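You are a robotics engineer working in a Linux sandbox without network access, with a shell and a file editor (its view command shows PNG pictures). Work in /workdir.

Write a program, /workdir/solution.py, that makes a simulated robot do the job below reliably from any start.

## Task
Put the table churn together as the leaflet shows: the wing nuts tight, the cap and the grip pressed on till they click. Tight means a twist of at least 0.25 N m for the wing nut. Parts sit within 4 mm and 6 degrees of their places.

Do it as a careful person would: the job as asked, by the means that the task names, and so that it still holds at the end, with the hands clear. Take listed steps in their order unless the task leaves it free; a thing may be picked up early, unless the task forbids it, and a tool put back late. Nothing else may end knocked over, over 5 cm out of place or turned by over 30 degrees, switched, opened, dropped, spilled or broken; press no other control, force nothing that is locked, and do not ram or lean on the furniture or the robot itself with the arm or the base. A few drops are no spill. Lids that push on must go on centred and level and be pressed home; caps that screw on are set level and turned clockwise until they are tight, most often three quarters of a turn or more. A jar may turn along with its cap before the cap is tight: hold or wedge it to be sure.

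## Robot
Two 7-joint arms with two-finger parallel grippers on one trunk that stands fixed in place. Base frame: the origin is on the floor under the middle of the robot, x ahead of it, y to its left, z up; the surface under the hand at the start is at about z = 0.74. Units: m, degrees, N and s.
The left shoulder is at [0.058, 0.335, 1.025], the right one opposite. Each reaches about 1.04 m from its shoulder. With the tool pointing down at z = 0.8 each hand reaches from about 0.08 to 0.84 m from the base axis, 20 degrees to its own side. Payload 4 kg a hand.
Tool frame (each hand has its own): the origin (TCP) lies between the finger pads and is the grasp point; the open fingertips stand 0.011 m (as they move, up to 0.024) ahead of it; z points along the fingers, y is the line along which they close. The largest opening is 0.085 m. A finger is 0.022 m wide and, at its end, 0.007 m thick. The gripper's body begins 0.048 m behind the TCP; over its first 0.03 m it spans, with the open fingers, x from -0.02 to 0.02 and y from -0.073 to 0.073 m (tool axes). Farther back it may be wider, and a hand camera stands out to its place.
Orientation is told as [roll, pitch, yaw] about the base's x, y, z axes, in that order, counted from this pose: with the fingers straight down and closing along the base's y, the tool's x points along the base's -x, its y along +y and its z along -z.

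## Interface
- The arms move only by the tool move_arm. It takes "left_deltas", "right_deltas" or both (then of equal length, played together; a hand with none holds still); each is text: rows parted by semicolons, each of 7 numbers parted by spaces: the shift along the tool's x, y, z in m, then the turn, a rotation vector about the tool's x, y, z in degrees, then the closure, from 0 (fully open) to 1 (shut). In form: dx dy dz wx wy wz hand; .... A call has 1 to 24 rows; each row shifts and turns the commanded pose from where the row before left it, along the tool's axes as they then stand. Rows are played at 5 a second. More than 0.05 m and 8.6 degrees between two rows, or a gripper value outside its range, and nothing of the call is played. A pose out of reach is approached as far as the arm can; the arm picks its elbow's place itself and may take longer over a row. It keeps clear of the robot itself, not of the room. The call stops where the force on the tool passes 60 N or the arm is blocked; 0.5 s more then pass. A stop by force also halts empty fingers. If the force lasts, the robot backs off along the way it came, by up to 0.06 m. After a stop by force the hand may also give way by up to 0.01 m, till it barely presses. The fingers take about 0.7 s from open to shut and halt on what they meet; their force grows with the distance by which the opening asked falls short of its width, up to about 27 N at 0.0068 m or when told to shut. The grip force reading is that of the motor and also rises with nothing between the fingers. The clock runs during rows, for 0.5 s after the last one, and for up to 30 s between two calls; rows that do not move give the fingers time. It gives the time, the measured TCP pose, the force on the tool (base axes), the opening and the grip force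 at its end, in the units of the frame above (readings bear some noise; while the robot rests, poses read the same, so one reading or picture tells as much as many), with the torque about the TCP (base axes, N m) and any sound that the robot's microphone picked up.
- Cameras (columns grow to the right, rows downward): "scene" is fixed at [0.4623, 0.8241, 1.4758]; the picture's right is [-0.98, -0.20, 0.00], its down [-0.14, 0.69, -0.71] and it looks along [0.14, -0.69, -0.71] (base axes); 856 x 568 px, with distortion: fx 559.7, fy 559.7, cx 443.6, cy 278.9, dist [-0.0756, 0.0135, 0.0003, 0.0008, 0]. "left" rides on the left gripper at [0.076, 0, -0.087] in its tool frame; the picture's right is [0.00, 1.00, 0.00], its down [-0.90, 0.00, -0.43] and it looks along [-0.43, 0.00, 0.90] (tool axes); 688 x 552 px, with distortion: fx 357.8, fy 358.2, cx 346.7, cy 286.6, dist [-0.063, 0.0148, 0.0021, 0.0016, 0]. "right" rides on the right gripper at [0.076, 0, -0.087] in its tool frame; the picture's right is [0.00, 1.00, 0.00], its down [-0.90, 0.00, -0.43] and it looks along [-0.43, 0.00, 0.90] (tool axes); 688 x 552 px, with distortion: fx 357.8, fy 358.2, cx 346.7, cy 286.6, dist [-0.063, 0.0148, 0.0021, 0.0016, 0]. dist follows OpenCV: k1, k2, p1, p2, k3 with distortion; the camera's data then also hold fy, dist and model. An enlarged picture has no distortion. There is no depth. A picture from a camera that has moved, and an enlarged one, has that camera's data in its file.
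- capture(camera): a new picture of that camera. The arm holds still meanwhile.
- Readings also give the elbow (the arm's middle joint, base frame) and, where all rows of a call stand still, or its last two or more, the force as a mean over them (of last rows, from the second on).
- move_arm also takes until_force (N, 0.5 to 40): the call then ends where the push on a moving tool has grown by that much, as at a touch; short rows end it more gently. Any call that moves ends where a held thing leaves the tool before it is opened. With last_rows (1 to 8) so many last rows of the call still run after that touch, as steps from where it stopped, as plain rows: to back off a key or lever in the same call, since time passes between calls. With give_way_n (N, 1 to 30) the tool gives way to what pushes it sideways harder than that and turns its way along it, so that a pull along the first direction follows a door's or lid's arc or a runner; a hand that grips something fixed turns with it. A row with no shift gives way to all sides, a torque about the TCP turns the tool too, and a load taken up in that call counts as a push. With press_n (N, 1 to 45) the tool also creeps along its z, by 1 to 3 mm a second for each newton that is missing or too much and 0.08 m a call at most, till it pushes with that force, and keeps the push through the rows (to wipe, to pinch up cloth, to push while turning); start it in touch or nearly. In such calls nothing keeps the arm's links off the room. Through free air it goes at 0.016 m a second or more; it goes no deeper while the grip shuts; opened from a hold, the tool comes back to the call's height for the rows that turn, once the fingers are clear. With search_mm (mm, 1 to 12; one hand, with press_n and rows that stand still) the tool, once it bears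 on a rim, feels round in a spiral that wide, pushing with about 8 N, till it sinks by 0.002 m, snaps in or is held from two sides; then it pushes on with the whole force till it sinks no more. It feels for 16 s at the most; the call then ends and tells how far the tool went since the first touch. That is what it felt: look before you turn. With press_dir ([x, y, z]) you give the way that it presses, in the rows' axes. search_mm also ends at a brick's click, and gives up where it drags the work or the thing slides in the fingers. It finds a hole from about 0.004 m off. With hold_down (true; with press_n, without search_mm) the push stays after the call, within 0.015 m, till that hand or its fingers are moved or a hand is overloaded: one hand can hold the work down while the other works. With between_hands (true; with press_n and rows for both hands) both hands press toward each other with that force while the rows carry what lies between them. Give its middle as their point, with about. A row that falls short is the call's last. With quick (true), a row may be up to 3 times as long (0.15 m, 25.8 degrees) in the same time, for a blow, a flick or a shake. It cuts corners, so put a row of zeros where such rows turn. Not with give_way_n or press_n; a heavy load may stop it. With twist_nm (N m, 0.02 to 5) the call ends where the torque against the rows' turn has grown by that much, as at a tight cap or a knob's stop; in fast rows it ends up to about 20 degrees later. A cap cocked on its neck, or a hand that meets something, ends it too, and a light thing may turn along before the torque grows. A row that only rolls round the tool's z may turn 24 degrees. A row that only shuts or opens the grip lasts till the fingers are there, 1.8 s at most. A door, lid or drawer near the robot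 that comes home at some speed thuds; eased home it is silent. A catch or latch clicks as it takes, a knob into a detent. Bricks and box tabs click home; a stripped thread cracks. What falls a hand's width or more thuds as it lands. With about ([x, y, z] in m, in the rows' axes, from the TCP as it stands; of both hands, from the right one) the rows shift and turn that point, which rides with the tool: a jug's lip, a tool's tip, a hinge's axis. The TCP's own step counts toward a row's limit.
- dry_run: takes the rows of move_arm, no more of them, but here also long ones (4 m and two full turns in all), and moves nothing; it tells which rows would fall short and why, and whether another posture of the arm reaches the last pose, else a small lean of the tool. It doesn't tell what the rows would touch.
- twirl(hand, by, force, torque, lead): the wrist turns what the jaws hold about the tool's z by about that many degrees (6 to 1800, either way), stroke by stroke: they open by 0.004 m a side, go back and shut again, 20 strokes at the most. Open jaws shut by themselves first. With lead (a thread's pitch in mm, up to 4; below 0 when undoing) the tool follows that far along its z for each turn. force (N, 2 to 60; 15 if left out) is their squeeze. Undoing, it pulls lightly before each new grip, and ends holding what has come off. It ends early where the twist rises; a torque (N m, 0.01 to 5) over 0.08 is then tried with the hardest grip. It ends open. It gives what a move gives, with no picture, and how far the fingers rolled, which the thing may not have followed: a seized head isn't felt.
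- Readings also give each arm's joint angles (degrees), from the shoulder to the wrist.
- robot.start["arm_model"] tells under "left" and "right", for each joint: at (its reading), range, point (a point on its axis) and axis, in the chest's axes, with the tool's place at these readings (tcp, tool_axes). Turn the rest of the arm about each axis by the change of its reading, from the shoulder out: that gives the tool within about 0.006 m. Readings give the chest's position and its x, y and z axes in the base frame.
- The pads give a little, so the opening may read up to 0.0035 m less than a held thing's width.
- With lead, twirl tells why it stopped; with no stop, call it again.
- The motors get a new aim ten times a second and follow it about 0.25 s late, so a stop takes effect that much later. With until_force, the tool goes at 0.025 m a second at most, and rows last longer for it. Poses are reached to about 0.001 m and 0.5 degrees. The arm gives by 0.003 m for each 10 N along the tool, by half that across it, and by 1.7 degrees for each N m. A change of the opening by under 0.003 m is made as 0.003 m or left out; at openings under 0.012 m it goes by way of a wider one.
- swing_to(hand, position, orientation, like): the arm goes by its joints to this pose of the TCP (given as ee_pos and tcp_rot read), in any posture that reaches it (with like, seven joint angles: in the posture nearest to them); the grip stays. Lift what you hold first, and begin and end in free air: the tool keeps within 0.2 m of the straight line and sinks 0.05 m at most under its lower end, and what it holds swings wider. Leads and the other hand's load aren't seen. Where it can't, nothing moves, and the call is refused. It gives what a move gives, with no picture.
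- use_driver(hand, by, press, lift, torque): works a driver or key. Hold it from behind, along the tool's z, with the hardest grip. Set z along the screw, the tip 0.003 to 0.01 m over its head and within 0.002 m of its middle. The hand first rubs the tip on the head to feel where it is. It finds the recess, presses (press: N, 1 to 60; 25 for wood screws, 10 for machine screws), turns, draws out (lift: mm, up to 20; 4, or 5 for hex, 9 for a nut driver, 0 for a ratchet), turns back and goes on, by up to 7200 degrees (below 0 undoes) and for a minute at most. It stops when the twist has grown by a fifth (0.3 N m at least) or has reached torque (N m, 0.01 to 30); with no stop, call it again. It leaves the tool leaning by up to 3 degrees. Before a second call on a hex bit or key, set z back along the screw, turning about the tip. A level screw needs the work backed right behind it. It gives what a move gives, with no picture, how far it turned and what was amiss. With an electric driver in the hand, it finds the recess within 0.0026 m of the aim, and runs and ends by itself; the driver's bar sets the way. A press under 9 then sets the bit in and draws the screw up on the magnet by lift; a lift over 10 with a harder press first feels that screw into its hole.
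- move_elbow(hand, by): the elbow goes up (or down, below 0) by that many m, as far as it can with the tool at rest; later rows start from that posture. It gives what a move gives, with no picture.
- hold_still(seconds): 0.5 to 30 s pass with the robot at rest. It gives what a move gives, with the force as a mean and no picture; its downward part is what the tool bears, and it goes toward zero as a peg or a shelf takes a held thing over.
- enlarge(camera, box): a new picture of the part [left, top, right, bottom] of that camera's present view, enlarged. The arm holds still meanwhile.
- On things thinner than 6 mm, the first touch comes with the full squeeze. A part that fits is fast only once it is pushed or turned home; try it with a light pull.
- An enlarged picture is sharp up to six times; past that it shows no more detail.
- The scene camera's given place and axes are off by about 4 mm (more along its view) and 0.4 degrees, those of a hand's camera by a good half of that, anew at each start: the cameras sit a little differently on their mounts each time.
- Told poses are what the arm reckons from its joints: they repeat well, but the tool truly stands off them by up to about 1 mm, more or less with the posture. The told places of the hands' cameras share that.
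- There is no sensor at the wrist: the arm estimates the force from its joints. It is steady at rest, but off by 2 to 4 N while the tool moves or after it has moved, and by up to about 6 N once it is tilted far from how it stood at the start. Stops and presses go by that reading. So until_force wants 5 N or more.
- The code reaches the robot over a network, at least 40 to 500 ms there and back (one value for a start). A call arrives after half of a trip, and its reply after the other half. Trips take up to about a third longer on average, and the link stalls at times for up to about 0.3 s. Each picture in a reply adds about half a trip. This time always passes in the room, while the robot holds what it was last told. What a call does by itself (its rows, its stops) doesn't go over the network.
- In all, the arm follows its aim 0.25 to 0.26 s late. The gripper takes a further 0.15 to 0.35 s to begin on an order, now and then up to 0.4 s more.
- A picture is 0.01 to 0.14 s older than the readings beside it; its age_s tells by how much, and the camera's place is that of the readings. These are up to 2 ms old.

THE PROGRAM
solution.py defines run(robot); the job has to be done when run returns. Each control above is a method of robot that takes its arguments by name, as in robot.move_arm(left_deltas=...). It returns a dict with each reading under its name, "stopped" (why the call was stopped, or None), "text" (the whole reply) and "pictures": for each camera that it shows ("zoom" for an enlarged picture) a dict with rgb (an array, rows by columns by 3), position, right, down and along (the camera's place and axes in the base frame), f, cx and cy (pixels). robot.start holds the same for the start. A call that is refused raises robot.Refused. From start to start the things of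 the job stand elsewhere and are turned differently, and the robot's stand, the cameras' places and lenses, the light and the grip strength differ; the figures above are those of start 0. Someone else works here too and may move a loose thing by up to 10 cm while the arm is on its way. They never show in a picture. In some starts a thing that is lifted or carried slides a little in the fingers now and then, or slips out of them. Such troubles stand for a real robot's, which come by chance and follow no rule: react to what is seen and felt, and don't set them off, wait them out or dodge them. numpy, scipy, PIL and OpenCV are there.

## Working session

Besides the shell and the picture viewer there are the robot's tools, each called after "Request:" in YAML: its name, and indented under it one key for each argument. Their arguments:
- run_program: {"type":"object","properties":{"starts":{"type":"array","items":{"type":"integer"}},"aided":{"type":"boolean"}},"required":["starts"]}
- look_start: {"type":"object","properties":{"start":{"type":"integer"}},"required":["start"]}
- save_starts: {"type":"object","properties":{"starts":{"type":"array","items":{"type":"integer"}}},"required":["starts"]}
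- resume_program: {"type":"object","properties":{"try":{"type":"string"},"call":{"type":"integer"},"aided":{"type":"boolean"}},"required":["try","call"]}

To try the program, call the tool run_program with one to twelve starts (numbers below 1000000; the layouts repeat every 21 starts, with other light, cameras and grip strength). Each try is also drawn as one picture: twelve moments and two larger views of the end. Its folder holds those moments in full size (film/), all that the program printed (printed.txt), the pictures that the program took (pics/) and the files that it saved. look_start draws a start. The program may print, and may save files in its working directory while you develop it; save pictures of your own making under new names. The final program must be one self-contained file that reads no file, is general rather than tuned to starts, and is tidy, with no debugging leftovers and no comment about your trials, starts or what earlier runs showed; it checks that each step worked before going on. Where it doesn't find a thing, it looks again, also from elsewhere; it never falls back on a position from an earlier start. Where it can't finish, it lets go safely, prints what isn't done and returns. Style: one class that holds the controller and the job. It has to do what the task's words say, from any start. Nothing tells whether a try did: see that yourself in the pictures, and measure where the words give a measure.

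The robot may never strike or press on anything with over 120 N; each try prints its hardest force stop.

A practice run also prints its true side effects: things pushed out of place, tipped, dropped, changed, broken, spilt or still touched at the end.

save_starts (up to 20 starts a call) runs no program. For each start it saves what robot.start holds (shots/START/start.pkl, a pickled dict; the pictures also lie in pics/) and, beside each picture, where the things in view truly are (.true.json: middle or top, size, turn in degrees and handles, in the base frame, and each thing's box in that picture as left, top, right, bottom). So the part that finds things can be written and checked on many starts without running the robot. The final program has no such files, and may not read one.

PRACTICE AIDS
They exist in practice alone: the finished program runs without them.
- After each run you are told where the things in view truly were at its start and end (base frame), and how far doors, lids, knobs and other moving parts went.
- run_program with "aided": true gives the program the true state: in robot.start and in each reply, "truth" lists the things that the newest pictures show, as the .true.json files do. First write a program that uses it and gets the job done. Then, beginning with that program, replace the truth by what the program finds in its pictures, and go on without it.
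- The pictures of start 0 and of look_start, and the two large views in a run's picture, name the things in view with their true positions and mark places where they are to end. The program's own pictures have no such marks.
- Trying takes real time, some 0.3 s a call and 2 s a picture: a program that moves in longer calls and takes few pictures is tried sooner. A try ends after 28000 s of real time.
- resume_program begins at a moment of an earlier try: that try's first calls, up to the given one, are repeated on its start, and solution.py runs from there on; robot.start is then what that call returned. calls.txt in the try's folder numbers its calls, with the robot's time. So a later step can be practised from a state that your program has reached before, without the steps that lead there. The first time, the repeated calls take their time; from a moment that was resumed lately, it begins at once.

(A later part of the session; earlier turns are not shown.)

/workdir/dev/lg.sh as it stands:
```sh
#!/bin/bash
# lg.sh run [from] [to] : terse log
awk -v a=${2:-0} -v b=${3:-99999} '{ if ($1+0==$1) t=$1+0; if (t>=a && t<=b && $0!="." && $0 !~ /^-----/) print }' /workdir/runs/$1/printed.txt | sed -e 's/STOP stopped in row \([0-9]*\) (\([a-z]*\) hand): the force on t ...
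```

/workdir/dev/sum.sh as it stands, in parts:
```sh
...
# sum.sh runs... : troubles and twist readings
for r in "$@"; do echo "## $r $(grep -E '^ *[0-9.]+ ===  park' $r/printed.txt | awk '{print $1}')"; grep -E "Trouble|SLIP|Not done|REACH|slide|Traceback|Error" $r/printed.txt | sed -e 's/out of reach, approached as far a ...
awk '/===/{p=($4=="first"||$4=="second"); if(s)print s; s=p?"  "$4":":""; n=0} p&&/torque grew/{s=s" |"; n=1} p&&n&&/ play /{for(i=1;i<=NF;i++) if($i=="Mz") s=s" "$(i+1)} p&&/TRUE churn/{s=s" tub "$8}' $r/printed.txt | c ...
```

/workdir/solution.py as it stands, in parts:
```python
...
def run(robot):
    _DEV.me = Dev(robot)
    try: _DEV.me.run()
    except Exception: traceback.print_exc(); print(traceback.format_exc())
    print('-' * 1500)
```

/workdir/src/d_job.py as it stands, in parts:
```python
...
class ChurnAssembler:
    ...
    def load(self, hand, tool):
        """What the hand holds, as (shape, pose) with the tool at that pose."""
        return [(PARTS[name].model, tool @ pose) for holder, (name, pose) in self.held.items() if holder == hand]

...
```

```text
--------------------------------------------------------------------------------------------------------------------------------------------------------------------------------------------------------------------------------------------------------------------------------------------------------------------------------------------------------------------------------------------------------------------------------------------------------------------------------------------------------------------------------------------------------------------------------------------------------------------------------------------------------------------------------------------------------------------------------------------------------------------------------------------------------------------------------------------------------------------------------------------------------------------------------------------------------------------------------------------------------------------------------------------------------------------------------------------------------------------------------------------------------------------------------------------------------------------------------------------------------------------------------------------------------------------------------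----------------------------------------------------------------------------------------------------------------------------------------------------------------------------------------------------------------------------

start 9: the program ran to its end; ended at 950 s after 532 calls; force stops 0; side effects: none; picture: runs/023_start9/film.png
truly, at the start (base frame, m): churn tub middle [0.674, -0.031, 0.825], turned 162.0 degrees; cream can middle [0.74, 0.286, 0.796], turned -105.0 degrees; dasher middle [0.643, 0.214, 0.826], turned -85.0 degrees; can lid middle [0.6, 0.326, 0.757], turned -105.0 degrees; red bridge middle [0.659, -0.27, 0.751], turned -2.0 degrees; black crank middle [0.542, -0.394, 0.766], turned 67.0 degrees; wing nut middle [0.742, -0.342, 0.754], turned -22.0 degrees; wing nut middle [0.74, -0.408, 0.754], turned 8.0 degrees; shaft cap middle [0.661, -0.364, 0.752], turned -55.0 degrees; wooden grip middle [0.616, -0.393, 0.756], turned 106.0 degrees; crank tray middle [0.657, -0.34, 0.747], turned -92.0 degrees
truly, at the end (base frame, m): churn tub middle [0.579, -0.024, 0.825], turned 163.0 degrees; cream can middle [0.579, -0.024, 0.806], turned -145.0 degrees; dasher middle [0.577, -0.023, 0.84], turned -107.0 degrees; can lid middle [0.578, -0.024, 0.864], turned -77.0 degrees; red bridge middle [0.578, -0.022, 0.889], turned -17.0 degrees; black crank middle [0.539, -0.355, 0.757], turned 37.0 degrees; wing nut middle [0.49, 0.004, 0.906], turned -34.0 degrees; wing nut middle [0.667, -0.051, 0.906], turned 123.0 degrees; shaft cap middle [0.713, -0.44, 0.755], turned 90.0 degrees; wooden grip middle [0.775, -0.349, 0.757], turned -164.0 degrees; crank tray middle [0.651, -0.383, 0.747], turned -114.0 degrees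; cream can tray middle [0.661, 0.261, 0.747], turned -105.0 degrees
161 v171 crank 0.28 [365.3  31.3 743.7] y-2.6 l0.0 moved [ 0.5 -0.5  0.8] [-0.   0.  -0.1]
 930.6   search v171 crank 0.1s 0.29 [419.6  25.7 750.6] y170.9 l0.0
 930.6   fit#162 v171 crank 0.36 [420.8  25.7 752.3] y171.1 l1.4 moved [ 1.6 -0.1  2.3] [0.1 1.4 0.1]
 936.7   search v172 crank 1.7s 0.32 [ 522.6 -380.9  743.1] y35.0 l0.0 | 0.23 [ 375.7 -260.   742.9] y58.3 l0.0
 936.7   fit#163 v173 crank 0.26 [ 522.2 -380.7  744.3] y35.2 l0.0 moved [-0.4  0.2  1.2] [-0.  -0.   0.2]
 936.7   search v173 crank 0.2s 0.20 [ 524.  -392.6  742.9] y40.1 l0.0 | 0.11 [ 575.9 -356.9  742.1] y-152.7 l0.0
 936.7   fit#164 v173 crank 0.32 [ 523.8 -381.8  745.3] y35.0 l9.3 moved [-1.5  1.1  2.1] [-5.5 -7.5  0.1]
Trouble: the crank is nowhere to be seen
 942.0   TRUE churn tub [0.579, -0.024, 0.825] 163.0 0 [0.74, 0.91]
 942.0   TRUE black crank [0.539, -0.355, 0.757] 37.0 90 [0.74, 0.773]
 942.0 ===  park right real 1088 cpu 112
Not done: the crank, the cap, the grip, turning the crank across the bridge
------------------------------------------------------------------------------------------------------------------------------------------------------------------------------------------------------------------------------------------------------------------------------------------------------------------------------------------------------------------------------------------------------------------------------------------------------------------------------------------------------------------------------------------------------------------------------------------------------------------------------------------------------------------------------------------------------------------------------------------------------------------------------------------------------------------------------------------------------------------------------------------------------------------------------------------------------------------------------------------------------------------------------------------------------------------------------------------------------------------------------------------------------------------------------------------------------------------------------------------------------------------------------------------------------------------------------------------------------------------------------------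------------------------------------------------------------------------------------------------------------------------------------------------------------------------

start 10: the program ran to its end; ended at 288 s after 159 calls; force stops 0; side effects: none; picture: runs/023_start10/film.png
truly, at the start (base frame, m): churn tub middle [0.622, 0.036, 0.825], turned 109.0 degrees; cream can middle [0.697, 0.392, 0.796], turned -84.0 degrees; dasher middle [0.632, 0.289, 0.826], turned -64.0 degrees; can lid middle [0.552, 0.379, 0.757], turned -84.0 degrees; red bridge middle [0.635, -0.191, 0.751], turned 1.0 degrees; black crank middle [0.552, -0.332, 0.766], turned -120.0 degrees; wing nut middle [0.721, -0.26, 0.754], turned -19.0 degrees; wing nut middle [0.722, -0.326, 0.754], turned 11.0 degrees; shaft cap middle [0.632, -0.276, 0.752], turned 135.0 degrees; wooden grip middle [0.614, -0.323, 0.756], turned 173.0 degrees; cream can tray middle [0.632, 0.339, 0.747], turned -84.0 degrees; crank tray middle [0.636, -0.261, 0.747], turned -89.0 degrees
truly, at the end (base frame, m): churn tub middle [0.595, 0.014, 0.825], turned 103.0 degrees; cream can middle [0.764, 0.308, 0.797], turned -113.0 degrees; dasher middle [0.566, 0.237, 0.774], turned -43.0 degrees; can lid middle [0.561, 0.406, 0.758], turned -112.0 degrees; red bridge middle [0.635, -0.191, 0.751], turned 1.0 degrees; black crank middle [0.552, -0.332, 0.766], turned -120.0 degrees; wing nut middle [0.721, -0.26, 0.754], turned -19.0 degrees; wing nut middle [0.722, -0.326, 0.754], turned 11.0 degrees; shaft cap middle [0.632, -0.276, 0.752], turned 135.0 degrees; wooden grip middle [0.614, -0.323, 0.756], turned 173.0 degrees; cream can tray middle [0.633, 0.338, 0.747],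 turned -84.0 degrees; crank tray middle [0.636, -0.261, 0.747], turned -89.0 degrees
] [ 0.  -0.2 -0. ]
 282.1   fit#51 v47 can 0.67 [938.7 131.1 790.6] y90.4 l91.9 moved [-1.7 -6.7  2.8] [-2.6  1.1 -5.1]
 282.1   search v47 can 0.1s 0.16 [955.7 202.3 743.3] y-2.7 l0.0 | 0.12 [931.7 202.2 742.1] y0.8 l0.0
 282.1   search v47 can 0.1s 0.66 [951.1 131.4 790.5] y90.3 l92.3 | 0.55 [939.4 141.9 790.4] y91.3 l91.6
 282.1   fit#52 v47 can 0.69 [936.6 131.1 793. ] y90.6 l92.0 moved [-2.2  0.1  2.3] [-0.1  0.5  0.2]
 282.1   search v45 dasher 0.2s 0.11 [622.5 289.4 743.3] y58.5 l0.0
 282.1   search v45 dasher 0.4s 0.68 [566.9 236.8 773.6] y46.8 l90.8
 282.1   search v45 lid 0.0s 0.88 [560.8 405.  744. ] y-0.1 l0.0
Trouble: the can cannot be taken as it lies
 285.6   TRUE churn tub [0.595, 0.014, 0.825] 103.0 0 [0.74, 0.91]
 285.6   TRUE cream can [0.764, 0.308, 0.797] -113.0 79 [0.727, 0.867]
 285.6 ===  park left real 320 cpu 61
Not done: the can, the dasher, the lid, the bridge, the first nut, the second nut, the crank, the cap, the grip, turning the crank across the bridge
-------------------------------------------------------------------------------------------------------------------------------------------------------------------------------------------------------------------------------------------------------------------------------------------------------------------------------------------------------------------------------------------------------------------------------------------------------------------------------------------------------------------------------------------------------------------------------------------------------------------------------------------------------------------------------------------------------------------------------------------------------------------------------------------------------------------------------------------------------------------------------------------------------------------------------------------------------------------------------------------------------------------------------------------------------------------------------------------------------------------------------------------------------------------------------------------------------------------------------------------------------------------------------------------------------------------------------------------------------------------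-----------------------------------------------------------------------------------------------------------------------------------------------------------------------------------------

start 11: the program ran to its end; ended at 862 s after 436 calls; force stops 0; side effects: none; picture: runs/023_start11/film.png
truly, at the start (base frame, m): churn tub middle [0.615, 0.064, 0.825], turned 66.0 degrees; cream can middle [0.629, 0.401, 0.796], turned -97.0 degrees; dasher middle [0.542, 0.316, 0.826], turned -77.0 degrees; can lid middle [0.485, 0.422, 0.757], turned -97.0 degrees; red bridge middle [0.585, -0.169, 0.751], turned -9.0 degrees; black crank middle [0.464, -0.286, 0.766], turned 83.0 degrees; wing nut middle [0.658, -0.252, 0.754], turned -29.0 degrees; wing nut middle [0.647, -0.317, 0.754], turned 1.0 degrees; shaft cap middle [0.574, -0.238, 0.752], turned -99.0 degrees; wooden grip middle [0.587, -0.289, 0.756], turned 88.0 degrees; crank tray middle [0.574, -0.238, 0.747], turned -99.0 degrees; cream can tray middle [0.554, 0.365, 0.747], turned -97.0 degrees
truly, at the end (base frame, m): churn tub middle [0.523, 0.024, 0.825], turned 58.0 degrees; cream can middle [0.524, 0.024, 0.806], turned -51.0 degrees; dasher middle [0.525, 0.025, 0.84], turned 57.0 degrees; can lid middle [0.525, 0.024, 0.864], turned -86.0 degrees; red bridge middle [0.524, 0.025, 0.889], turned -121.0 degrees; black crank middle [0.502, 0.038, 0.918], turned 148.0 degrees; wing nut middle [0.572, 0.104, 0.906], turned -37.0 degrees; wing nut middle [0.475, -0.055, 0.906], turned -58.0 degrees; shaft cap middle [0.525, 0.025, 0.92], turned 20.0 degrees; wooden grip middle [0.478, 0.054, 0.934], turned -65.0 degrees; cream can tray middle [0.554, 0.365, 0.747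], turned -97.0 degrees; crank tray middle [0.574, -0.238, 0.747], turned -99.0 degrees
5] 58.0 0 [0.74, 0.91]
 824.6   TRUE wooden grip [0.554, 0.072, 0.934] -155.0 0 [0.911, 0.957]
 824.6 ===  square_crank real 955 cpu 43
 829.7   fit#89 v91 bridged tub 0.76 [523.2  24.5 739.9] y58.3 l0.0 moved [-0.   0.2 -0.1] [ 0. -0.  0.]
 829.7   fit#90 v92 crank 0.88 [525.1  24.5 895.7] y59.0 l0.1 moved [ 0.2 -0.1 -0.1] [-0.   0.   0.2]
 839.6   lower from [ 0.  -0.2 39.7] to [ 0.4 -0.4 -0.5] tcp [553.9  71.3 953.7] y-90.8 l0.1 F [0.1 2.2 0.6] Mz 0.12 o 42.8 J [27, 54, -37, 44, 30, 88, 36]
 841.5   shut tcp [553.8  71.4 953.9] y-90.8 l0.1 F [0.1 2.3 0.8] Mz 0.13 o 24.8 J [27, 54, -37, 44, 30, 88, 36]
 846.7   play tcp [478.7  53.7 953.9] y-1.3 l0.1 F [2.6 1.8 0.6] Mz 0.23 o 24.8 J [17, 50, -57, 65, 40, 83, 110]
 855.4   fit#91 v93 bridged tub 0.73 [523.2  24.3 740. ] y58.3 l0.0 moved [-0.2 -0.1  0.2] [ 0.  0. -0.]
 855.4   fit#92 v94 crank 0.82 [524.4  24.  896. ] y147.9 l0.2 moved [-0.7 -0.3  0.1] [-0.  -0.2 -0.4]
 855.4 ===  park right real 993 cpu 45
The churn is put together.
-----------------------------------------------------------------------------------------------------------------------------------------------------------------------------------------------------------------------------------------------------------------------------------------------------------------------------------------------------------------------------------------------------------------------------------------------------------------------------------------------------------------------------------------------------------------------------------------------------------------------------------------------------------------------------------------------------------------------------------------------------------------------------------------------------------------------------------------------------------------------------------------------------------------------------------------------------------------------------------------------------------------------------------------------------------------------------------------------------------------------------------------------------------------------------------------------------------------------------------------------------------------------------------------------------------------------------------------------------------------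-------------------------------------------------------------------------------------------------------------------------------------------------------------------------------------------

start 12: the program ran to its end; ended at 864 s after 466 calls; force stops 1, the hardest at 66 N; side effects: none; picture: runs/023_start12/film.png
truly, at the start (base frame, m): churn tub middle [0.646, -0.082, 0.825], turned 5.0 degrees; cream can middle [0.621, 0.29, 0.796], turned -76.0 degrees; dasher middle [0.571, 0.18, 0.826], turned -56.0 degrees; can lid middle [0.466, 0.274, 0.757], turned -74.0 degrees; red bridge middle [0.595, -0.29, 0.751], turned -17.0 degrees; black crank middle [0.502, -0.384, 0.766], turned 116.0 degrees; wing nut middle [0.656, -0.382, 0.754], turned -37.0 degrees; wing nut middle [0.636, -0.445, 0.754], turned -7.0 degrees; shaft cap middle [0.574, -0.357, 0.752], turned -107.0 degrees; wooden grip middle [0.555, -0.421, 0.767], turned -107.0 degrees; cream can tray middle [0.564, 0.23, 0.747], turned -76.0 degrees; crank tray middle [0.574, -0.357, 0.747], turned -107.0 degrees
truly, at the end (base frame, m): churn tub middle [0.56, -0.033, 0.825], turned -5.0 degrees; cream can middle [0.559, -0.033, 0.806], turned -83.0 degrees; dasher middle [0.559, -0.032, 0.84], turned -3.0 degrees; can lid middle [0.559, -0.032, 0.864], turned -62.0 degrees; red bridge middle [0.56, -0.032, 0.889], turned -5.0 degrees; black crank middle [0.502, -0.384, 0.766], turned 116.0 degrees; wing nut middle [0.653, -0.041, 0.906], turned -60.0 degrees; wing nut middle [0.633, -0.436, 0.753], turned -20.0 degrees; shaft cap middle [0.574, -0.357, 0.752], turned -107.0 degrees; wooden grip middle [0.555, -0.421, 0.767], turned -107.0 degrees; crank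 tray middle [0.574, -0.358, 0.747], turned -107.0 degrees; cream can tray middle [0.564, 0.23, 0.747], turned -76.0 degrees
[652.1 -22.  743. ] y89.4 l0.0 | 0.32 [484.  -27.2 743. ] y97.3 l0.0
 849.1   fit#221 v189 nut 0.20 [652.2 -21.4 742.8] y90.2 l0.0 moved [ 0.   0.6 -0.2] [-0.   0.   0.8]
 849.1   search v189 nut 0.1s 0.29 [650.1 -23.2 742.9] y87.6 l0.0
 849.1   fit#222 v189 nut 0.25 [650.  -22.6 742.7] y86.0 l3.2 moved [ 0.1  0.1 -0.2] [ 2.9  1.4 -1.7]
 849.1   fit#223 v190 nut 0.22 [483.9 -27.7 743.3] y100.3 l0.0 moved [-0.1 -0.5  0.2] [-0.  0.  3.]
 849.1   search v190 nut 0.1s 0.26 [483.6 -26.9 742.8] y101.6 l0.0
 849.1   fit#224 v190 nut 0.27 [483.5 -26.5 742.3] y101.9 l0.9 moved [-0.1  0.5 -0.5] [-0.8 -0.3  0.3]
Trouble: the second nut is nowhere to be seen
 856.2   TRUE churn tub [0.56, -0.033, 0.825] -5.0 0 [0.74, 0.91]
 856.2   TRUE wing nut0.8 [0.633, -0.436, 0.753] -20.0 90 [0.739, 0.766]
 856.2   TRUE wing nut0.9 [0.653, -0.041, 0.906] -60.0 0 [0.896, 0.916]
 856.2 ===  park right real 1013 cpu 191
Not done: the second nut, the crank, the cap, the grip, turning the crank across the bridge
----------------------------------------------------------------------------------------------------------------------------------------------------------------------------------------------------------------------------------------------------------------------------------------------------------------------------------------------------------------------------------------------------------------------------------------------------------------------------------------------------------------------------------------------------------------------------------------------------------------------------------------------------------------------------------------------------------------------------------------------------------------------------------------------------------------------------------------------------------------------------------------------------------------------------------------------------------------------------------------------------------------------------------------------------------------------------------------------------------------------------------------------------------------------------------------------------------------------------------------------------------------------------------------------------------------------------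--------------------------------------------------------------------------------------------------------------------------------------------------------------------------------------------------------------------------------

start 13: the program ran to its end; ended at 822 s after 467 calls; force stops 0; side effects: none; picture: runs/023_start13/film.png
truly, at the start (base frame, m): churn tub middle [0.622, 0.018, 0.825], turned 39.0 degrees; cream can middle [0.591, 0.376, 0.796], turned -85.0 degrees; dasher middle [0.524, 0.275, 0.826], turned -65.0 degrees; can lid middle [0.446, 0.367, 0.757], turned -85.0 degrees; red bridge middle [0.549, -0.209, 0.751], turned 4.0 degrees; black crank middle [0.458, -0.319, 0.766], turned -136.0 degrees; wing nut middle [0.638, -0.273, 0.754], turned -16.0 degrees; wing nut middle [0.642, -0.339, 0.754], turned 14.0 degrees; shaft cap middle [0.553, -0.278, 0.752], turned -86.0 degrees; wooden grip middle [0.557, -0.344, 0.767], turned -86.0 degrees; crank tray middle [0.553, -0.278, 0.747], turned -86.0 degrees; cream can tray middle [0.525, 0.326, 0.747], turned -85.0 degrees
truly, at the end (base frame, m): churn tub middle [0.54, -0.01, 0.825], turned 45.0 degrees; cream can middle [0.541, -0.01, 0.806], turned -46.0 degrees; dasher middle [0.542, -0.011, 0.84], turned -135.0 degrees; can lid middle [0.541, -0.01, 0.864], turned -90.0 degrees; red bridge middle [0.541, -0.01, 0.889], turned -135.0 degrees; black crank middle [0.524, 0.008, 0.918], turned 134.0 degrees; wing nut middle [0.606, 0.056, 0.906], turned -51.0 degrees; wing nut middle [0.474, -0.075, 0.906], turned 133.0 degrees; shaft cap middle [0.542, -0.011, 0.92], turned 163.0 degrees; wooden grip middle [0.503, 0.029, 0.934], turned 161.0 degrees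; cream can tray middle [0.525, 0.326, 0.747], turned -85.0 degrees; crank tray middle [0.553, -0.279, 0.747], turned -86.0 degrees
 0.91]
 789.6   TRUE wooden grip [0.503, -0.049, 0.934] -108.0 0 [0.911, 0.957]
 789.6 ===  square_crank real 993 cpu 38
 793.7   fit#93 v93 bridged tub 0.64 [541.1 -10.6 740.5] y44.6 l0.0 moved [ 0.2 -0.3 -0.1] [ 0. -0.  0.]
 793.7   fit#94 v94 crank 0.85 [543.  -10.7 896.3] y-134.8 l0.0 moved [ 0.2  0.5 -0.1] [-0.1  0.1 -0.3]
 802.1   lower from [ 0.2  0.1 40. ] to [ 0.3  0.4 -0.6] tcp [504.6 -49.3 954.2] y-97.5 l0.1 F [-1.4 -1.7  1.4] Mz 0.21 o 43.5 J [13, 37, -34, 76, 21, 71, 34]
 804.1   shut tcp [504.6 -49.3 954.7] y-97.5 l0.1 F [-1.6 -1.6  2. ] Mz 0.20 o 25.0 J [13, 37, -34, 76, 21, 71, 34]
 809.2   play tcp [504.5  28.2 954.9] y171.7 l0.1 F [-0.6 -1.8 -0.7] Mz 0.06 o 24.3 J [33, 40, -10, 65, 6, 74, -51]
 816.8   fit#95 v95 bridged tub 0.67 [540.9 -10.4 740.6] y44.8 l0.0 moved [-0.   0.3  0.2] [ 0.  -0.   0.2]
 816.8   fit#96 v96 crank 0.83 [542.5 -12.2 896.3] y134.0 l0.2 moved [-0.4 -1.7 -0.1] [-0.1 -0.2 -0.8]
 816.8 ===  park right real 1028 cpu 40
The churn is put together.
---------------------------------------------------------------------------------------------------------------------------------------------------------------------------------------------------------------------------------------------------------------------------------------------------------------------------------------------------------------------------------------------------------------------------------------------------------------------------------------------------------------------------------------------------------------------------------------------------------------------------------------------------------------------------------------------------------------------------------------------------------------------------------------------------------------------------------------------------------------------------------------------------------------------------------------------------------------------------------------------------------------------------------------------------------------------------------------------------------------------------------------------------------------------------------------------------------------------------------------------------------------------------------------------------------------------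---------------------------------------------------------------------------------------------------------------------------------------------------------------------------------------------------------------------------------------

start 14: the program ran to its end; ended at 1032 s after 484 calls; force stops 0; side effects: none; picture: runs/023_start14/film.png
truly, at the start (base frame, m): churn tub middle [0.632, 0.046, 0.825], turned 73.0 degrees; cream can middle [0.625, 0.397, 0.796], turned -88.0 degrees; dasher middle [0.553, 0.3, 0.826], turned -68.0 degrees; can lid middle [0.48, 0.417, 0.757], turned -11.0 degrees; red bridge middle [0.531, -0.164, 0.751], turned -5.0 degrees; black crank middle [0.442, -0.253, 0.766], turned -87.0 degrees; wing nut middle [0.61, -0.241, 0.754], turned -25.0 degrees; wing nut middle [0.605, -0.307, 0.754], turned 5.0 degrees; shaft cap middle [0.501, -0.243, 0.752], turned -164.0 degrees; wooden grip middle [0.549, -0.244, 0.756], turned -174.0 degrees; cream can tray middle [0.557, 0.35, 0.747], turned -88.0 degrees; crank tray middle [0.525, -0.234, 0.747], turned -95.0 degrees
truly, at the end (base frame, m): churn tub middle [0.538, 0.013, 0.825], turned 68.0 degrees; cream can middle [0.538, 0.012, 0.806], turned -35.0 degrees; dasher middle [0.539, 0.013, 0.84], turned -22.0 degrees; can lid middle [0.539, 0.012, 0.864], turned -2.0 degrees; red bridge middle [0.539, 0.014, 0.889], turned -112.0 degrees; black crank middle [0.417, -0.106, 0.767], turned -87.0 degrees; wing nut middle [0.573, 0.099, 0.906], turned -45.0 degrees; wing nut middle [0.503, -0.073, 0.906], turned 129.0 degrees; shaft cap middle [0.501, -0.243, 0.752], turned -164.0 degrees; wooden grip middle [0.547, -0.245, 0.757], turned -152.0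 degrees; cream can tray middle [0.557, 0.35, 0.747], turned -88.0 degrees; crank tray middle [0.525, -0.234, 0.747], turned -95.0 degrees
| 0.23 [ 653.7 -138.2  743.3] y-92.4 l0.0
1006.1   search v122 crank 1.5s 0.26 [ 826.7 -550.3  742.7] y176.0 l0.0 | 0.23 [ 828.8 -549.5  743. ] y177.3 l0.0
1011.2   search v123 crank 1.6s 0.20 [330.4  35.1 743. ] y-88.4 l0.0 | 0.17 [439.9 240.4 743. ] y-1.1 l0.0
1017.5   search v124 crank 1.7s 0.30 [ 331.3 -174.4  742.9] y138.1 l0.0 | 0.22 [ 639.5 -347.5  742.9] y83.4 l0.0
1017.5   fit#84 v125 crank 0.26 [ 332.3 -174.7  744.4] y138.0 l0.0 moved [ 1.  -0.3  1.5] [ 0.  -0.  -0.1]
1017.5   search v125 crank 0.2s 0.18 [ 295.3 -144.9  749.2] y-38.5 l0.0 | 0.17 [ 280.7 -133.2  744.3] y-35.7 l0.0
1017.5   fit#85 v125 crank 0.25 [ 326.  -169.6  736.6] y138.1 l10.7 moved [-2.7  2.2 -3.4] [6.7 8.3 0. ]
Trouble: the crank is nowhere to be seen
1023.6   TRUE churn tub [0.538, 0.013, 0.825] 68.0 0 [0.74, 0.91]
1023.6   TRUE black crank [0.417, -0.106, 0.767] -87.0 90 [0.751, 0.782]
1023.6 ===  park right real 1116 cpu 106
Not done: the crank, the cap, the grip, turning the crank across the bridge
--------------------------------------------------------------------------------------------------------------------------------------------------------------------------------------------------------------------------------------------------------------------------------------------------------------------------------------------------------------------------------------------------------------------------------------------------------------------------------------------------------------------------------------------------------------------------------------------------------------------------------------------------------------------------------------------------------------------------------------------------------------------------------------------------------------------------------------------------------------------------------------------------------------------------------------------------------------------------------------------------------------------------------------------------------------------------------------------------------------------------------------------------------------------------------------------------------------------------------------------------------------------------------------------------------------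----------------------------------------------------------------------------------------------------------------------------------------------------------------------------------------------------------------------------------------------

start 15: the program ran to its end; ended at 1052 s after 577 calls; force stops 0; side effects: none; picture: runs/023_start15/film.png
truly, at the start (base frame, m): churn tub middle [0.582, 0.071, 0.825], turned -112.0 degrees; cream can middle [0.639, 0.394, 0.796], turned -101.0 degrees; dasher middle [0.546, 0.315, 0.826], turned -81.0 degrees; can lid middle [0.497, 0.425, 0.757], turned -101.0 degrees; red bridge middle [0.545, -0.157, 0.751], turned -6.0 degrees; black crank middle [0.454, -0.244, 0.766], turned -88.0 degrees; wing nut middle [0.622, -0.235, 0.754], turned -26.0 degrees; wing nut middle [0.615, -0.301, 0.754], turned 4.0 degrees; shaft cap middle [0.553, -0.242, 0.752], turned 70.0 degrees; wooden grip middle [0.53, -0.292, 0.767], turned -96.0 degrees; crank tray middle [0.537, -0.227, 0.747], turned -96.0 degrees
truly, at the end (base frame, m): churn tub middle [0.519, 0.032, 0.825], turned -110.0 degrees; cream can middle [0.52, 0.031, 0.806], turned -47.0 degrees; dasher middle [0.519, 0.031, 0.84], turned -20.0 degrees; can lid middle [0.52, 0.031, 0.864], turned -88.0 degrees; red bridge middle [0.52, 0.032, 0.889], turned -110.0 degrees; black crank middle [0.527, -0.261, 0.757], turned 166.0 degrees; wing nut middle [0.487, -0.055, 0.906], turned -56.0 degrees; shaft cap middle [0.652, -0.158, 0.752], turned -71.0 degrees; wooden grip middle [0.53, -0.292, 0.767], turned -96.0 degrees; cream can tray middle [0.561, 0.363, 0.747], turned -101.0 degrees; crank tray middle [0.537, -0.227, 0.747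], turned -96.0 degrees
35.2   search v190 cap 0.1s 0.75 [ 652.4 -157.6  742.6] y0.0 l0.0 | 0.75 [ 652.4 -157.6  742.6] y0.0 l0.0
1035.2   search v190 grip 0.0s 0.66 [ 531.1 -292.4  742.7] y-0.2 l0.0
1035.2   search v190 grip 0.0s 0.64 [ 518.9 -322.7  756. ] y68.9 l90.8
1035.2   lift crank [ 555.4 -254.1  748.9] y163.1 l0.0 tool [ 555.4 -254.1  775.2] y-16.9 l0.0 wind 26 slant -0 effort 1.01
1044.2   fit#200 v193 crank 0.28 [ 552.9 -257.1  748.7] y163.5 l0.0 moved [-2.5 -3.1 -0.2] [-0.   0.   0.4]
1044.2   search v193 crank 0.2s 0.18 [ 498.9 -246.3  741.5] y-7.5 l0.0 | 0.15 [ 503.4 -238.4  742.5] y-18.6 l0.0
1044.2   fit#201 v193 crank 0.33 [ 553.5 -256.6  747.3] y163.6 l5.4 moved [ 2.3 -0.9  0.8] [3.3 4.2 0.1]
Trouble: the crank is no longer where it was
1048.5   TRUE churn tub [0.519, 0.032, 0.825] -110.0 0 [0.74, 0.91]
1048.5   TRUE black crank [0.527, -0.261, 0.757] 166.0 90 [0.74, 0.773]
1048.5 ===  park right real 1180 cpu 132
Not done: the crank, the cap, the grip, turning the crank across the bridge
---------------------------------------------------------------------------------------------------------------------------------------------------------------------------------------------------------------------------------------------------------------------------------------------------------------------------------------------------------------------------------------------------------------------------------------------------------------------------------------------------------------------------------------------------------------------------------------------------------------------------------------------------------------------------------------------------------------------------------------------------------------------------------------------------------------------------------------------------------------------------------------------------------------------------------------------------------------------------------------------------------------------------------------------------------------------------------------------------------------------------------------------------------------------------------------------------------------------------------------------------------------------------------------------------------------------------------------------------------------------------------------------------------------------------------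---------------------------------------------------------------------------------------------------------------------------

start 16: the program ran to its end; ended at 843 s after 480 calls; force stops 0; side effects: none; picture: runs/023_start16/film.png
truly, at the start (base frame, m): churn tub middle [0.381, 0.018, 0.825], turned -67.0 degrees; cream can middle [0.563, 0.363, 0.796], turned -86.0 degrees; dasher middle [0.496, 0.262, 0.826], turned -66.0 degrees; can lid middle [0.418, 0.355, 0.757], turned -86.0 degrees; red bridge middle [0.473, -0.203, 0.751], turned 11.0 degrees; black crank middle [0.394, -0.341, 0.766], turned -98.0 degrees; wing nut middle [0.569, -0.256, 0.754], turned -9.0 degrees; wing nut middle [0.581, -0.321, 0.754], turned 21.0 degrees; shaft cap middle [0.488, -0.288, 0.752], turned 32.0 degrees; wooden grip middle [0.525, -0.325, 0.756], turned 17.0 degrees; crank tray middle [0.486, -0.272, 0.747], turned -79.0 degrees; cream can tray middle [0.497, 0.313, 0.747], turned -86.0 degrees
truly, at the end (base frame, m): churn tub middle [0.38, 0.02, 0.825], turned -68.0 degrees; cream can middle [0.381, 0.02, 0.806], turned 30.0 degrees; dasher middle [0.381, 0.02, 0.84], turned -69.0 degrees; can lid middle [0.381, 0.019, 0.864], turned -79.0 degrees; red bridge middle [0.38, 0.021, 0.889], turned -68.0 degrees; black crank middle [0.483, -0.21, 0.757], turned -122.0 degrees; wing nut middle [0.346, 0.107, 0.906], turned -29.0 degrees; wing nut middle [0.414, -0.066, 0.906], turned 131.0 degrees; shaft cap middle [0.488, -0.288, 0.752], turned 32.0 degrees; wooden grip middle [0.521, -0.325, 0.757], turned -172.0 degrees; cream can tray middle [0.497, 0.313, 0.747], turned -86.0 degrees; crank tray middle [0.486, -0.272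, 0.747], turned -79.0 degrees
0.  -0.   0.8]
 821.0   search v135 crank 0.1s 0.29 [ 459.  -225.6  743. ] y63.8 l0.0
 821.0   fit#117 v135 crank 0.30 [ 459.2 -225.7  742.9] y63.8 l0.8 moved [-0.1 -0.   0.1] [ 0.  -0.8  0. ]
 825.5   search v136 crank 0.5s 0.06 [ 553.9 -235.9  742.9] y-134.2 l0.0 | 0.05 [ 340.5 -170.   743. ] y120.9 l0.0
 830.1   search v137 crank 1.8s 0.35 [ 458.5 -225.9  743.1] y64.1 l0.0 | 0.25 [ 624.9 -351.   742.9] y97.8 l0.0
 830.1   fit#118 v138 crank 0.31 [ 458.6 -226.4  744.9] y64.2 l0.0 moved [ 0.1 -0.5  1.8] [ 0.  -0.   0.1]
 830.1   search v138 crank 0.1s 0.30 [ 459.  -225.2  744.9] y63.9 l0.0
 830.1   fit#119 v138 crank 0.33 [ 458.9 -226.1  745.1] y63.1 l2.5 moved [ 0.1 -0.7  1.3] [ 1.9 -1.6 -1.1]
Trouble: the crank is nowhere to be seen
 835.1   TRUE churn tub [0.38, 0.02, 0.825] -68.0 0 [0.74, 0.91]
 835.1   TRUE black crank [0.483, -0.21, 0.757] -122.0 90 [0.74, 0.773]
 835.1 ===  park right real 964 cpu 108
Not done: the crank, the cap, the grip, turning the crank across the bridge
--------------------------------------------------------------------------------------------------------------------------------------------------------------------------------------------------------------------------------------------------------------------------------------------------------------------------------------------------------------------------------------------------------------------------------------------------------------------------------------------------------------------------------------------------------------------------------------------------------------------------------------------------------------------------------------------------------------------------------------------------------------------------------------------------------------------------------------------------------------------------------------------------------------------------------------------------------------------------------------------------------------------------------------------------------------------------------------------------------------------------------------------------------------------------------------------------------------------------------------------------------------------------------------------------------------------------------------------------------------------------------------------------------------------------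----------------------------------------------------------------------------------------------------------------------------------

start 20: the program ran to its end; ended at 757 s after 457 calls; force stops 0; side effects: none; picture: runs/023_start20/film.png
truly, at the start (base frame, m): churn tub middle [0.696, -0.041, 0.825], turned 126.0 degrees; cream can middle [0.721, 0.31, 0.796], turned -84.0 degrees; dasher middle [0.655, 0.209, 0.826], turned -64.0 degrees; can lid middle [0.576, 0.299, 0.757], turned -84.0 degrees; red bridge middle [0.66, -0.25, 0.751], turned 0.0 degrees; black crank middle [0.589, -0.339, 0.766], turned 91.0 degrees; wing nut middle [0.745, -0.32, 0.754], turned -20.0 degrees; wing nut middle [0.745, -0.386, 0.754], turned 10.0 degrees; shaft cap middle [0.683, -0.342, 0.752], turned -172.0 degrees; wooden grip middle [0.66, -0.386, 0.767], turned -90.0 degrees; cream can tray middle [0.655, 0.259, 0.747], turned -84.0 degrees
truly, at the end (base frame, m): churn tub middle [0.594, -0.005, 0.825], turned 123.0 degrees; cream can middle [0.594, -0.004, 0.806], turned 36.0 degrees; dasher middle [0.595, -0.004, 0.84], turned 31.0 degrees; can lid middle [0.595, -0.004, 0.864], turned -53.0 degrees; red bridge middle [0.594, -0.004, 0.889], turned -57.0 degrees; black crank middle [0.573, -0.018, 0.918], turned -147.0 degrees; wing nut middle [0.543, 0.073, 0.906], turned -47.0 degrees; wing nut middle [0.644, -0.083, 0.906], turned 120.0 degrees; shaft cap middle [0.595, -0.004, 0.92], turned -41.0 degrees; wooden grip middle [0.549, -0.033, 0.934], turned -12.0 degrees; crank tray middle [0.66, -0.32, 0.747], turned -90.0 degrees; cream can tray middle [0.655, 0.259, 0.747], turned -84.0 degrees
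 0 [0.74, 0.91]
 725.2   TRUE wooden grip [0.566, 0.043, 0.934] -102.0 0 [0.911, 0.957]
 725.2 ===  square_crank real 912 cpu 43
 729.7   fit#91 v88 bridged tub 0.69 [592.9  -4.3 739.6] y122.8 l0.0 moved [ 0.2  0.2 -0.2] [0.  0.  0.1]
 729.7   fit#92 v89 crank 0.88 [594.2  -3.5 895.5] y122.3 l0.2 moved [-0.4 -0.2 -0.1] [ 0.   0.2 -1.1]
 737.7   lower from [ 0.3 -0.4 39.2] to [ 0.  -0.3 -0.2] tcp [564.9  42.7 953.8] y-93.4 l0.1 F [-0.3  1.3  1.4] Mz 0.08 o 43.1 J [24, 52, -35, 47, 28, 85, 36]
 739.6   shut tcp [564.9  42.7 954.2] y-93.4 l0.1 F [-0.5  1.3  1.6] Mz 0.09 o 24.9 J [24, 52, -35, 47, 28, 86, 36]
 744.7   play tcp [548.4 -33.1 954.2] y-2.6 l0.1 F [0.6 0.7 0.2] Mz -0.02 o 24.9 J [7, 50, -56, 64, 40, 83, 120]
 751.9   fit#93 v90 bridged tub 0.77 [593.1  -4.4 739.4] y122.9 l0.0 moved [-0.3 -0.1 -0.2] [0.  0.  0.1]
 751.9   fit#94 v91 crank 0.83 [594.7  -3.4 895.8] y-147.5 l0.4 moved [0.2 0.2 0.4] [ 0.4 -0.4 -0.4]
 751.9 ===  park right real 946 cpu 45
The churn is put together.
---------------------------------------------------------------------------------------------------------------------------------------------------------------------------------------------------------------------------------------------------------------------------------------------------------------------------------------------------------------------------------------------------------------------------------------------------------------------------------------------------------------------------------------------------------------------------------------------------------------------------------------------------------------------------------------------------------------------------------------------------------------------------------------------------------------------------------------------------------------------------------------------------------------------------------------------------------------------------------------------------------------------------------------------------------------------------------------------------------------------------------------------------------------------------------------------------------------------------------------------------------------------------------------------------------------------------------------------------------------------------------------------------------------------------------------------------------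---------------------------------------------------------------------------------------------------
```

```bash
cd /workdir && sed -i "s/'-' \* 1500/'-' * 2500/" dev/hooks.py && cp -r src dev/src_v3; for s in 4 6 7 9 10 11 12 13 14 15 16 20; do echo "## $s"; grep -E "Trouble|SLIP" -A1 runs/023_start$s/printed.txt | grep -E "Trouble|SLIP|TRUE" | sed -e 's/  */ /g; s/ J .*//; s/ F \[.*\] Mz/ Mz/' | awk '!seen[$0]++' | cut -c1-120 | head -9; done
```

```text
## 4
 202.0 SLIP bridge since shut 1.8 tcp [ 596.2 -307.7 951.5] y-16.8 l0.2 Mz -0.24 o 0.0
 202.0 TRUE red bridge [0.584, -0.303, 0.751] -14.0 0
Trouble: the right arm stopped: stopped in row 6 (right hand): the held thing left the tool; the commanded pose is now t
 220.1 SLIP bridge since shut 1.8 tcp [ 585.3 -302.7 960.5] y-13.8 l0.3 Mz -0.13 o 6.8
 220.1 TRUE red bridge [0.585, -0.302, 0.751] -14.0 0
Trouble: the right arm stopped: stopped in row 7 (right hand): the held thing left the tool; the commanded pose is now t
## 6
Trouble: the right arm does not reach its aim
## 7
Trouble: the second nut is no longer where it was
Trouble: the fingers met something over the crank
 878.8 TRUE churn tub [0.579, 0.032, 0.825] -73.0 0 [0.74, 0.91]
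## 9
Trouble: the crank slipped out of the fingers
Trouble: the crank is nowhere to be seen
 942.0 TRUE churn tub [0.579, -0.024, 0.825] 163.0 0 [0.74, 0.91]
## 10
 150.4 SLIP can since shut 3.1 tcp [ 651.7 205.9 1024. ] y49.1 l0.1 Mz 0.19 o 0.0
 150.4 TRUE cream can [0.532, 0.319, 0.809] -164.0 106
Trouble: the left arm stopped: stopped in row 14 (left hand): the held thing left the tool; the commanded pose is now th
Trouble: the fingers met something over the can
Trouble: the fingers missed the can
Trouble: the can cannot be taken as it lies
 285.6 TRUE churn tub [0.595, 0.014, 0.825] 103.0 0 [0.74, 0.91]
## 11
## 12
 457.2 SLIP second nut since shut 1.7 tcp [ 635.6 -447.3 932.7] y173.0 l0.3 Mz 0.00 o 0.0
 457.2 TRUE wing nut [0.66, -0.045, 0.906] -64.0 0
Trouble: the right arm stopped: stopped in row 6 (right hand): the held thing left the tool; the commanded pose is now t
Trouble: the right arm stopped: stopped in row 24 (right hand): the force on the tool passed its limit at 66 N (the read
Trouble: the second nut is nowhere to be seen
Trouble: the second nut is no longer where it was
 856.2 TRUE churn tub [0.56, -0.033, 0.825] -5.0 0 [0.74, 0.91]
## 13
## 14
 697.2 SLIP crank since shut 2.1 tcp [ 441.2 -226.9 929.4] y-86.5 l0.3 Mz -0.16 o 0.0
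 697.2 TRUE black crank [0.436, -0.173, 0.766] -97.0 0
Trouble: the right arm stopped: stopped in row 6 (right hand): the held thing left the tool; the commanded pose is now t
 728.9 SLIP crank since shut 2.0 tcp [ 439.1 -146.5 920.7] y83.4 l0.1 Mz -0.08 o 0.0
 728.9 TRUE black crank [0.417, -0.106, 0.767] -87.0 90
Trouble: the right arm stopped: stopped in row 5 (right hand): the held thing left the tool; the commanded pose is now t
Trouble: the crank is nowhere to be seen
1023.6 TRUE churn tub [0.538, 0.013, 0.825] 68.0 0 [0.74, 0.91]
## 15
 653.6 SLIP crank since shut 1.9 tcp [ 453.4 -217.6 961.3] y-87.7 l0.4 Mz 0.04 o 0.0
 653.6 TRUE black crank [0.525, -0.263, 0.755] 164.0 104
Trouble: the right arm stopped: stopped in row 7 (right hand): the held thing left the tool; the commanded pose is now t
Trouble: the crank is no longer where it was
1048.5 TRUE churn tub [0.519, 0.032, 0.825] -110.0 0 [0.74, 0.91]
## 16
Trouble: the crank is no longer where it was
 589.5 SLIP crank since shut 1.6 tcp [ 432.7 -226.6 914.4] y-101.7 l0.3 Mz -0.21 o 0.0
 589.5 TRUE black crank [0.483, -0.21, 0.757] -122.0 90
Trouble: the right arm stopped: stopped in row 5 (right hand): the held thing left the tool; the commanded pose is now t
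Trouble: the crank is nowhere to be seen
 835.1 TRUE churn tub [0.38, 0.02, 0.825] -68.0 0 [0.74, 0.91]
## 20
```

```bash
cd /workdir && t=$(grep "===  fit crank" runs/023_start9/printed.txt | awk '{print $1}'); W=150 dev/lg.sh 023_start9 $t $(python3 -c "print($t+62)") | sed -e 's/ J .*//' | cut -c1-140 | head -24; echo; W=260 dev/lg.sh 023_start12 457 482 | cut -c1-250 | head -14
```

```text
 589.8 fit#62 v63 bridged tub 0.71 [577.1 -24.5 739.9] y162.2 l0.0 moved [-1. -1. -0.8] [0. -0. -1.4]
 589.8 TRUE churn tub [0.579, -0.024, 0.825] 163.0 0 [0.74, 0.91]
 589.8 TRUE wing nut0.8 [0.74, -0.409, 0.754] 8.0 1 [0.744, 0.764]
 589.8 TRUE wing nut0.9 [0.667, -0.051, 0.906] 123.0 0 [0.896, 0.916]
 589.8 === fit crank real 728 cpu 34
 594.4 search v64 crank 0.2s 0.84 [529.9 -418.1 743.3] y67.3 l0.0 | 0.24 [529.3 -417.7 743. ] y4.9 l0.0
 594.4 fit#63 v65 crank 0.88 [530. -417.9 744.5] y67.4 l0.0 moved [0.1 0.2 1.2] [0. 0. 0.]
 594.4 search v64 cap 0.0s 0.94 [658.9 -363.7 742.7] y0.1 l0.0 | 0.27 [649.6 -363.8 743. ] y-0.0 l0.0
 594.4 search v64 grip 0.0s 0.31 [612.9 -388.3 742.9] y0.0 l0.0
 594.4 search v64 grip 0.0s 0.90 [595.8 -406. 752.5] y24.8 l90.2
 594.4 lift crank [530. -417.9 744.5] y67.4 l0.0 tool [530. -417.9 770.8] y-112.6 l0.0 wind 103 slant 0 effort 0.07
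 600.7 fit#64 v66 crank 0.86 [529.7 -418.3 744.2] y67.3 l0.0 moved [-0.3 -0.4 -0.3] [0. 0. -0.1]
 607.2 lower from [-0.4 0.3 61.7] to [0.7 -0.1 1.1] tcp [530.4 -418.4 771.5] y-112.7 l0.3 F [0.6 -0.4 1.4] Mz 0.08 o 45.9
 612.9 shut tcp [530.1 -418.4 772. ] y-112.7 l0.3 F [0.9 0.1 0.8] Mz -0.24 o 30.9
Trouble: the crank slipped out of the fingers
 619.2 shut tcp [589.7 -65.7 958. ] y-18.0 l0.1 F [0.3 -1.2 -0.7] Mz -0.18 o 0.0
 625.3 search v67 crank 0.2s 0.25 [570.7 -357.9 743. ] y-148.2 l0.0 | 0.25 [570.7 -357.9 743. ] y-148.2 l0.0
 625.3 search v67 crank 0.5s 0.32 [563.2 -348.6 743. ] y-138.4 l0.0 | 0.25 [570.7 -357.9 743. ] y-148.2 l0.0
 625.3 fit#65 v68 crank 0.23 [563.7 -348.5 743.4] y-138.5 l0.0 moved [0.4 0.2 0.4] [0. -0. -0.1]
 625.3 search v68 crank 0.1s 0.14 [571.5 -358.2 743.4] y-148.7 l0.0 | 0.14 [571.5 -358.2 743.4] y-148.7 l0.0
 625.3 fit#66 v68 crank 0.26 [565.2 -349.7 743.3] y-138.4 l8.5 moved [-0.9 0.7 -1. ] [-5.4 -6.5 0.3]
 628.7 search v69 crank 0.3s 0.35 [569.7 -357.3 743.2] y-145.9 l0.0 | 0.32 [527.5 -389.4 743. ] y40.1 l0.0
 628.7 search v69 crank 0.6s 0.36 [569.8 -357.6 743.2] y-146.5 l0.0 | 0.32 [527.5 -389.4 743. ] y40.1 l0.0
 628.7 fit#67 v70 crank 0.27 [569.8 -357.7 742.5] y-146.2 l0.0 moved [0. -0.2 -0.6] [-0. -0. 0.3]

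 457.2 SLIP second nut since shut 1.7 tcp [635.6 -447.3 932.7] y173.0 l0.3 F [-2.2 -0.8 -1.1] Mz 0.00 o 0.0 J [-3, 43, 17, 64, -12, 73, 12] grip 15.1
 457.2 TRUE wing nut [0.66, -0.045, 0.906] -64.0 0
 457.2 TRUE wing nut [0.633, -0.436, 0.753] -19.0 90
Trouble: the right arm stopped: stopped in row 6 (right hand): the held thing left the tool; the commanded pose is now the measured one
 458.9 shut tcp [635.6 -447.1 932.4] y173.0 l0.2 F [-2.1 -0.9 -0.6] Mz 0.00 o 0.0 J [-3, 43, 17, 64, -12, 73, 12]
 467.1 search v60 nut 0.2s 0.21 [623.8 -437.4 743. ] y159.0 l0.0 | 0.15 [651.2 -445.9 743. ] y163.4 l0.0
 467.1 search v60 nut 1.9s 0.33 [799.8 -303.9 743.1] y88.9 l0.0 | 0.26 [800.4 -239.4 743.1] y88.4 l0.0
 467.1 fit#64 v61 nut 0.23 [800. -305.6 743.3] y98.7 l0.0 moved [0.2 -1.7 0.2] [0. 0. 9.8]
 467.1 search v61 nut 0.1s 0.19 [798.8 -316.9 744.4] y100.9 l0.0
 467.1 fit#65 v61 nut 0.28 [797.3 -305.7 747.7] y95.1 l6.8 moved [-2.9 -1.2 4.3] [6.8 -0.4 -3.6]
 472.0 search v62 nut 0.2s 0.23 [633.8 -435.1 743. ] y136.3 l0.0 | 0.13 [651.8 -431.1 743. ] y66.4 l0.0
 472.0 search v62 nut 2.4s 0.25 [817.9 -245.9 743. ] y62.9 l0.0 | 0.23 [725.4 -516.5 743. ] y74.8 l0.0
 477.4 search v63 nut 0.2s 0.19 [637.4 -438.5 743. ] y161.2 l0.0 | 0.16 [634.5 -448.9 743. ] y83.5 l0.0
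 477.4 search v63 nut 1.4s 0.35 [652.2 -49.2 743. ] y76.0 l0.0 | 0.32 [660.2 -20.7 743. ] y52.9 l0.0
```

```bash
cd /workdir && grep -n -E "REACH|===| J \[" runs/023_start6/printed.txt | sed -e 's/out of reach, approached as far as the arm can//; s/tcp \(\[[^]]*\] y[^ ]*\).* J/\1 J/; s/  */ /g' | awk '{k=$3$4$9$10$11; if(k!=p)print; p=k}' | cut -c1-130 | head -24; python3 - <<'EOF'
import json,glob
seen=set()
for s in range(21):
    for f in glob.glob('/workdir/shots/%d/pics/*.true.json'%s):
        d=json.load(open(f)); d=d if isinstance(d,list) else d.get('things',d)
        for t in d:
            if 'tray' in t['name']: seen.add((t['name'],tuple(t['size'])))
print(sorted(seen))
EOF
```

```text
1: 0.0 === bring_tub_near real 0 cpu 1
6: 19.9 REACH right hand : row 1 (row 1: joint 1 at its end (1 is at the shoulder); shor
9: 22.0 REACH right hand : row 2 (row 2: joint 1 at its end (1 is at the shoulder); shor
10: 23.0 REACH right hand : row 3 (row 3: joint 1 at its end (1 is at the shoulder); shor
11: 24.2 lower from [-22.4 -29. 229.7] to [-19.6 -28.1 216.3] [ 504.8 -41.3 1066.3] y-0.5 J [175, -49, 88, 73, 58, 98, 107]
12: 25.0 REACH right hand : row 1 (row 1: joint 1 at its end (1 is at the shoulder); shor
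21: 35.5 REACH right hand : row 3 (row 3: joint 1 at its end (1 is at the shoulder); shor
23: 37.9 lower from [-17.4 -29.1 222.2] to [-14.7 -28.6 202.7] [ 509.6 -42.3 1052.5] y-15.2 J [175, -49, 90, 73, 58, 96, 93]
24: 38.6 REACH right hand : row 1 (row 1: joint 1 at its end (1 is at the shoulder); shor
33: 49.2 REACH right hand : row 3 (row 3: joint 1 at its end (1 is at the shoulder); shor
34: 50.4 REACH right hand : row 4 (row 4: joint 1 at its end (1 is at the shoulder); shor
35: 51.8 lower from [-14.6 -30.5 213.3] to [-11.9 -29.6 189.9] [ 512.5 -43.3 1039.7] y-29.5 J [175, -49, 93, 74, 56, 94, 80]
36: 52.6 REACH right hand : row 1 (row 1: joint 1 at its end (1 is at the shoulder); shor
39: 55.8 === calibrate_camera right real 61 cpu 11
40: 57.0 REACH right hand : row 2 (row 2: joint 1 at its end (1 is at the shoulder); shor
43: 61.4 REACH right hand : row 1 (row 1: joint 1 at its end (1 is at the shoulder); shor
46: 63.4 REACH right hand : row 2 (row 2: joint 1 at its end (1 is at the shoulder); shor
47: 64.4 REACH right hand : row 5 (row 5: joint 1 at its end (1 is at the shoulder); shor
48: 66.0 lower from [-11.6 -30.3 209.5] to [-10.3 -28.4 184. ] [ 513.7 -42.3 1033.7] y-36.1 J [175, -49, 96, 74, 54, 92, 74]
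49: 66.8 REACH right hand : row 1 (row 1: joint 1 at its end (1 is at the shoulder); shor
52: 71.1 REACH right hand : row 2 (row 2: joint 1 at its end (1 is at the shoulder); shor
55: 75.4 REACH right hand : row 1 (row 1: joint 1 at its end (1 is at the shoulder); shor
58: 77.4 REACH right hand : row 2 (row 2: joint 1 at its end (1 is at the shoulder); shor
59: 78.4 REACH right hand : row 14 (row 14: joint 1 at its end (1 is at the shoulder); sh
[('crank tray', (0.24, 0.28, 0.014)), ('cream can tray', (0.24, 0.28, 0.014))]
```

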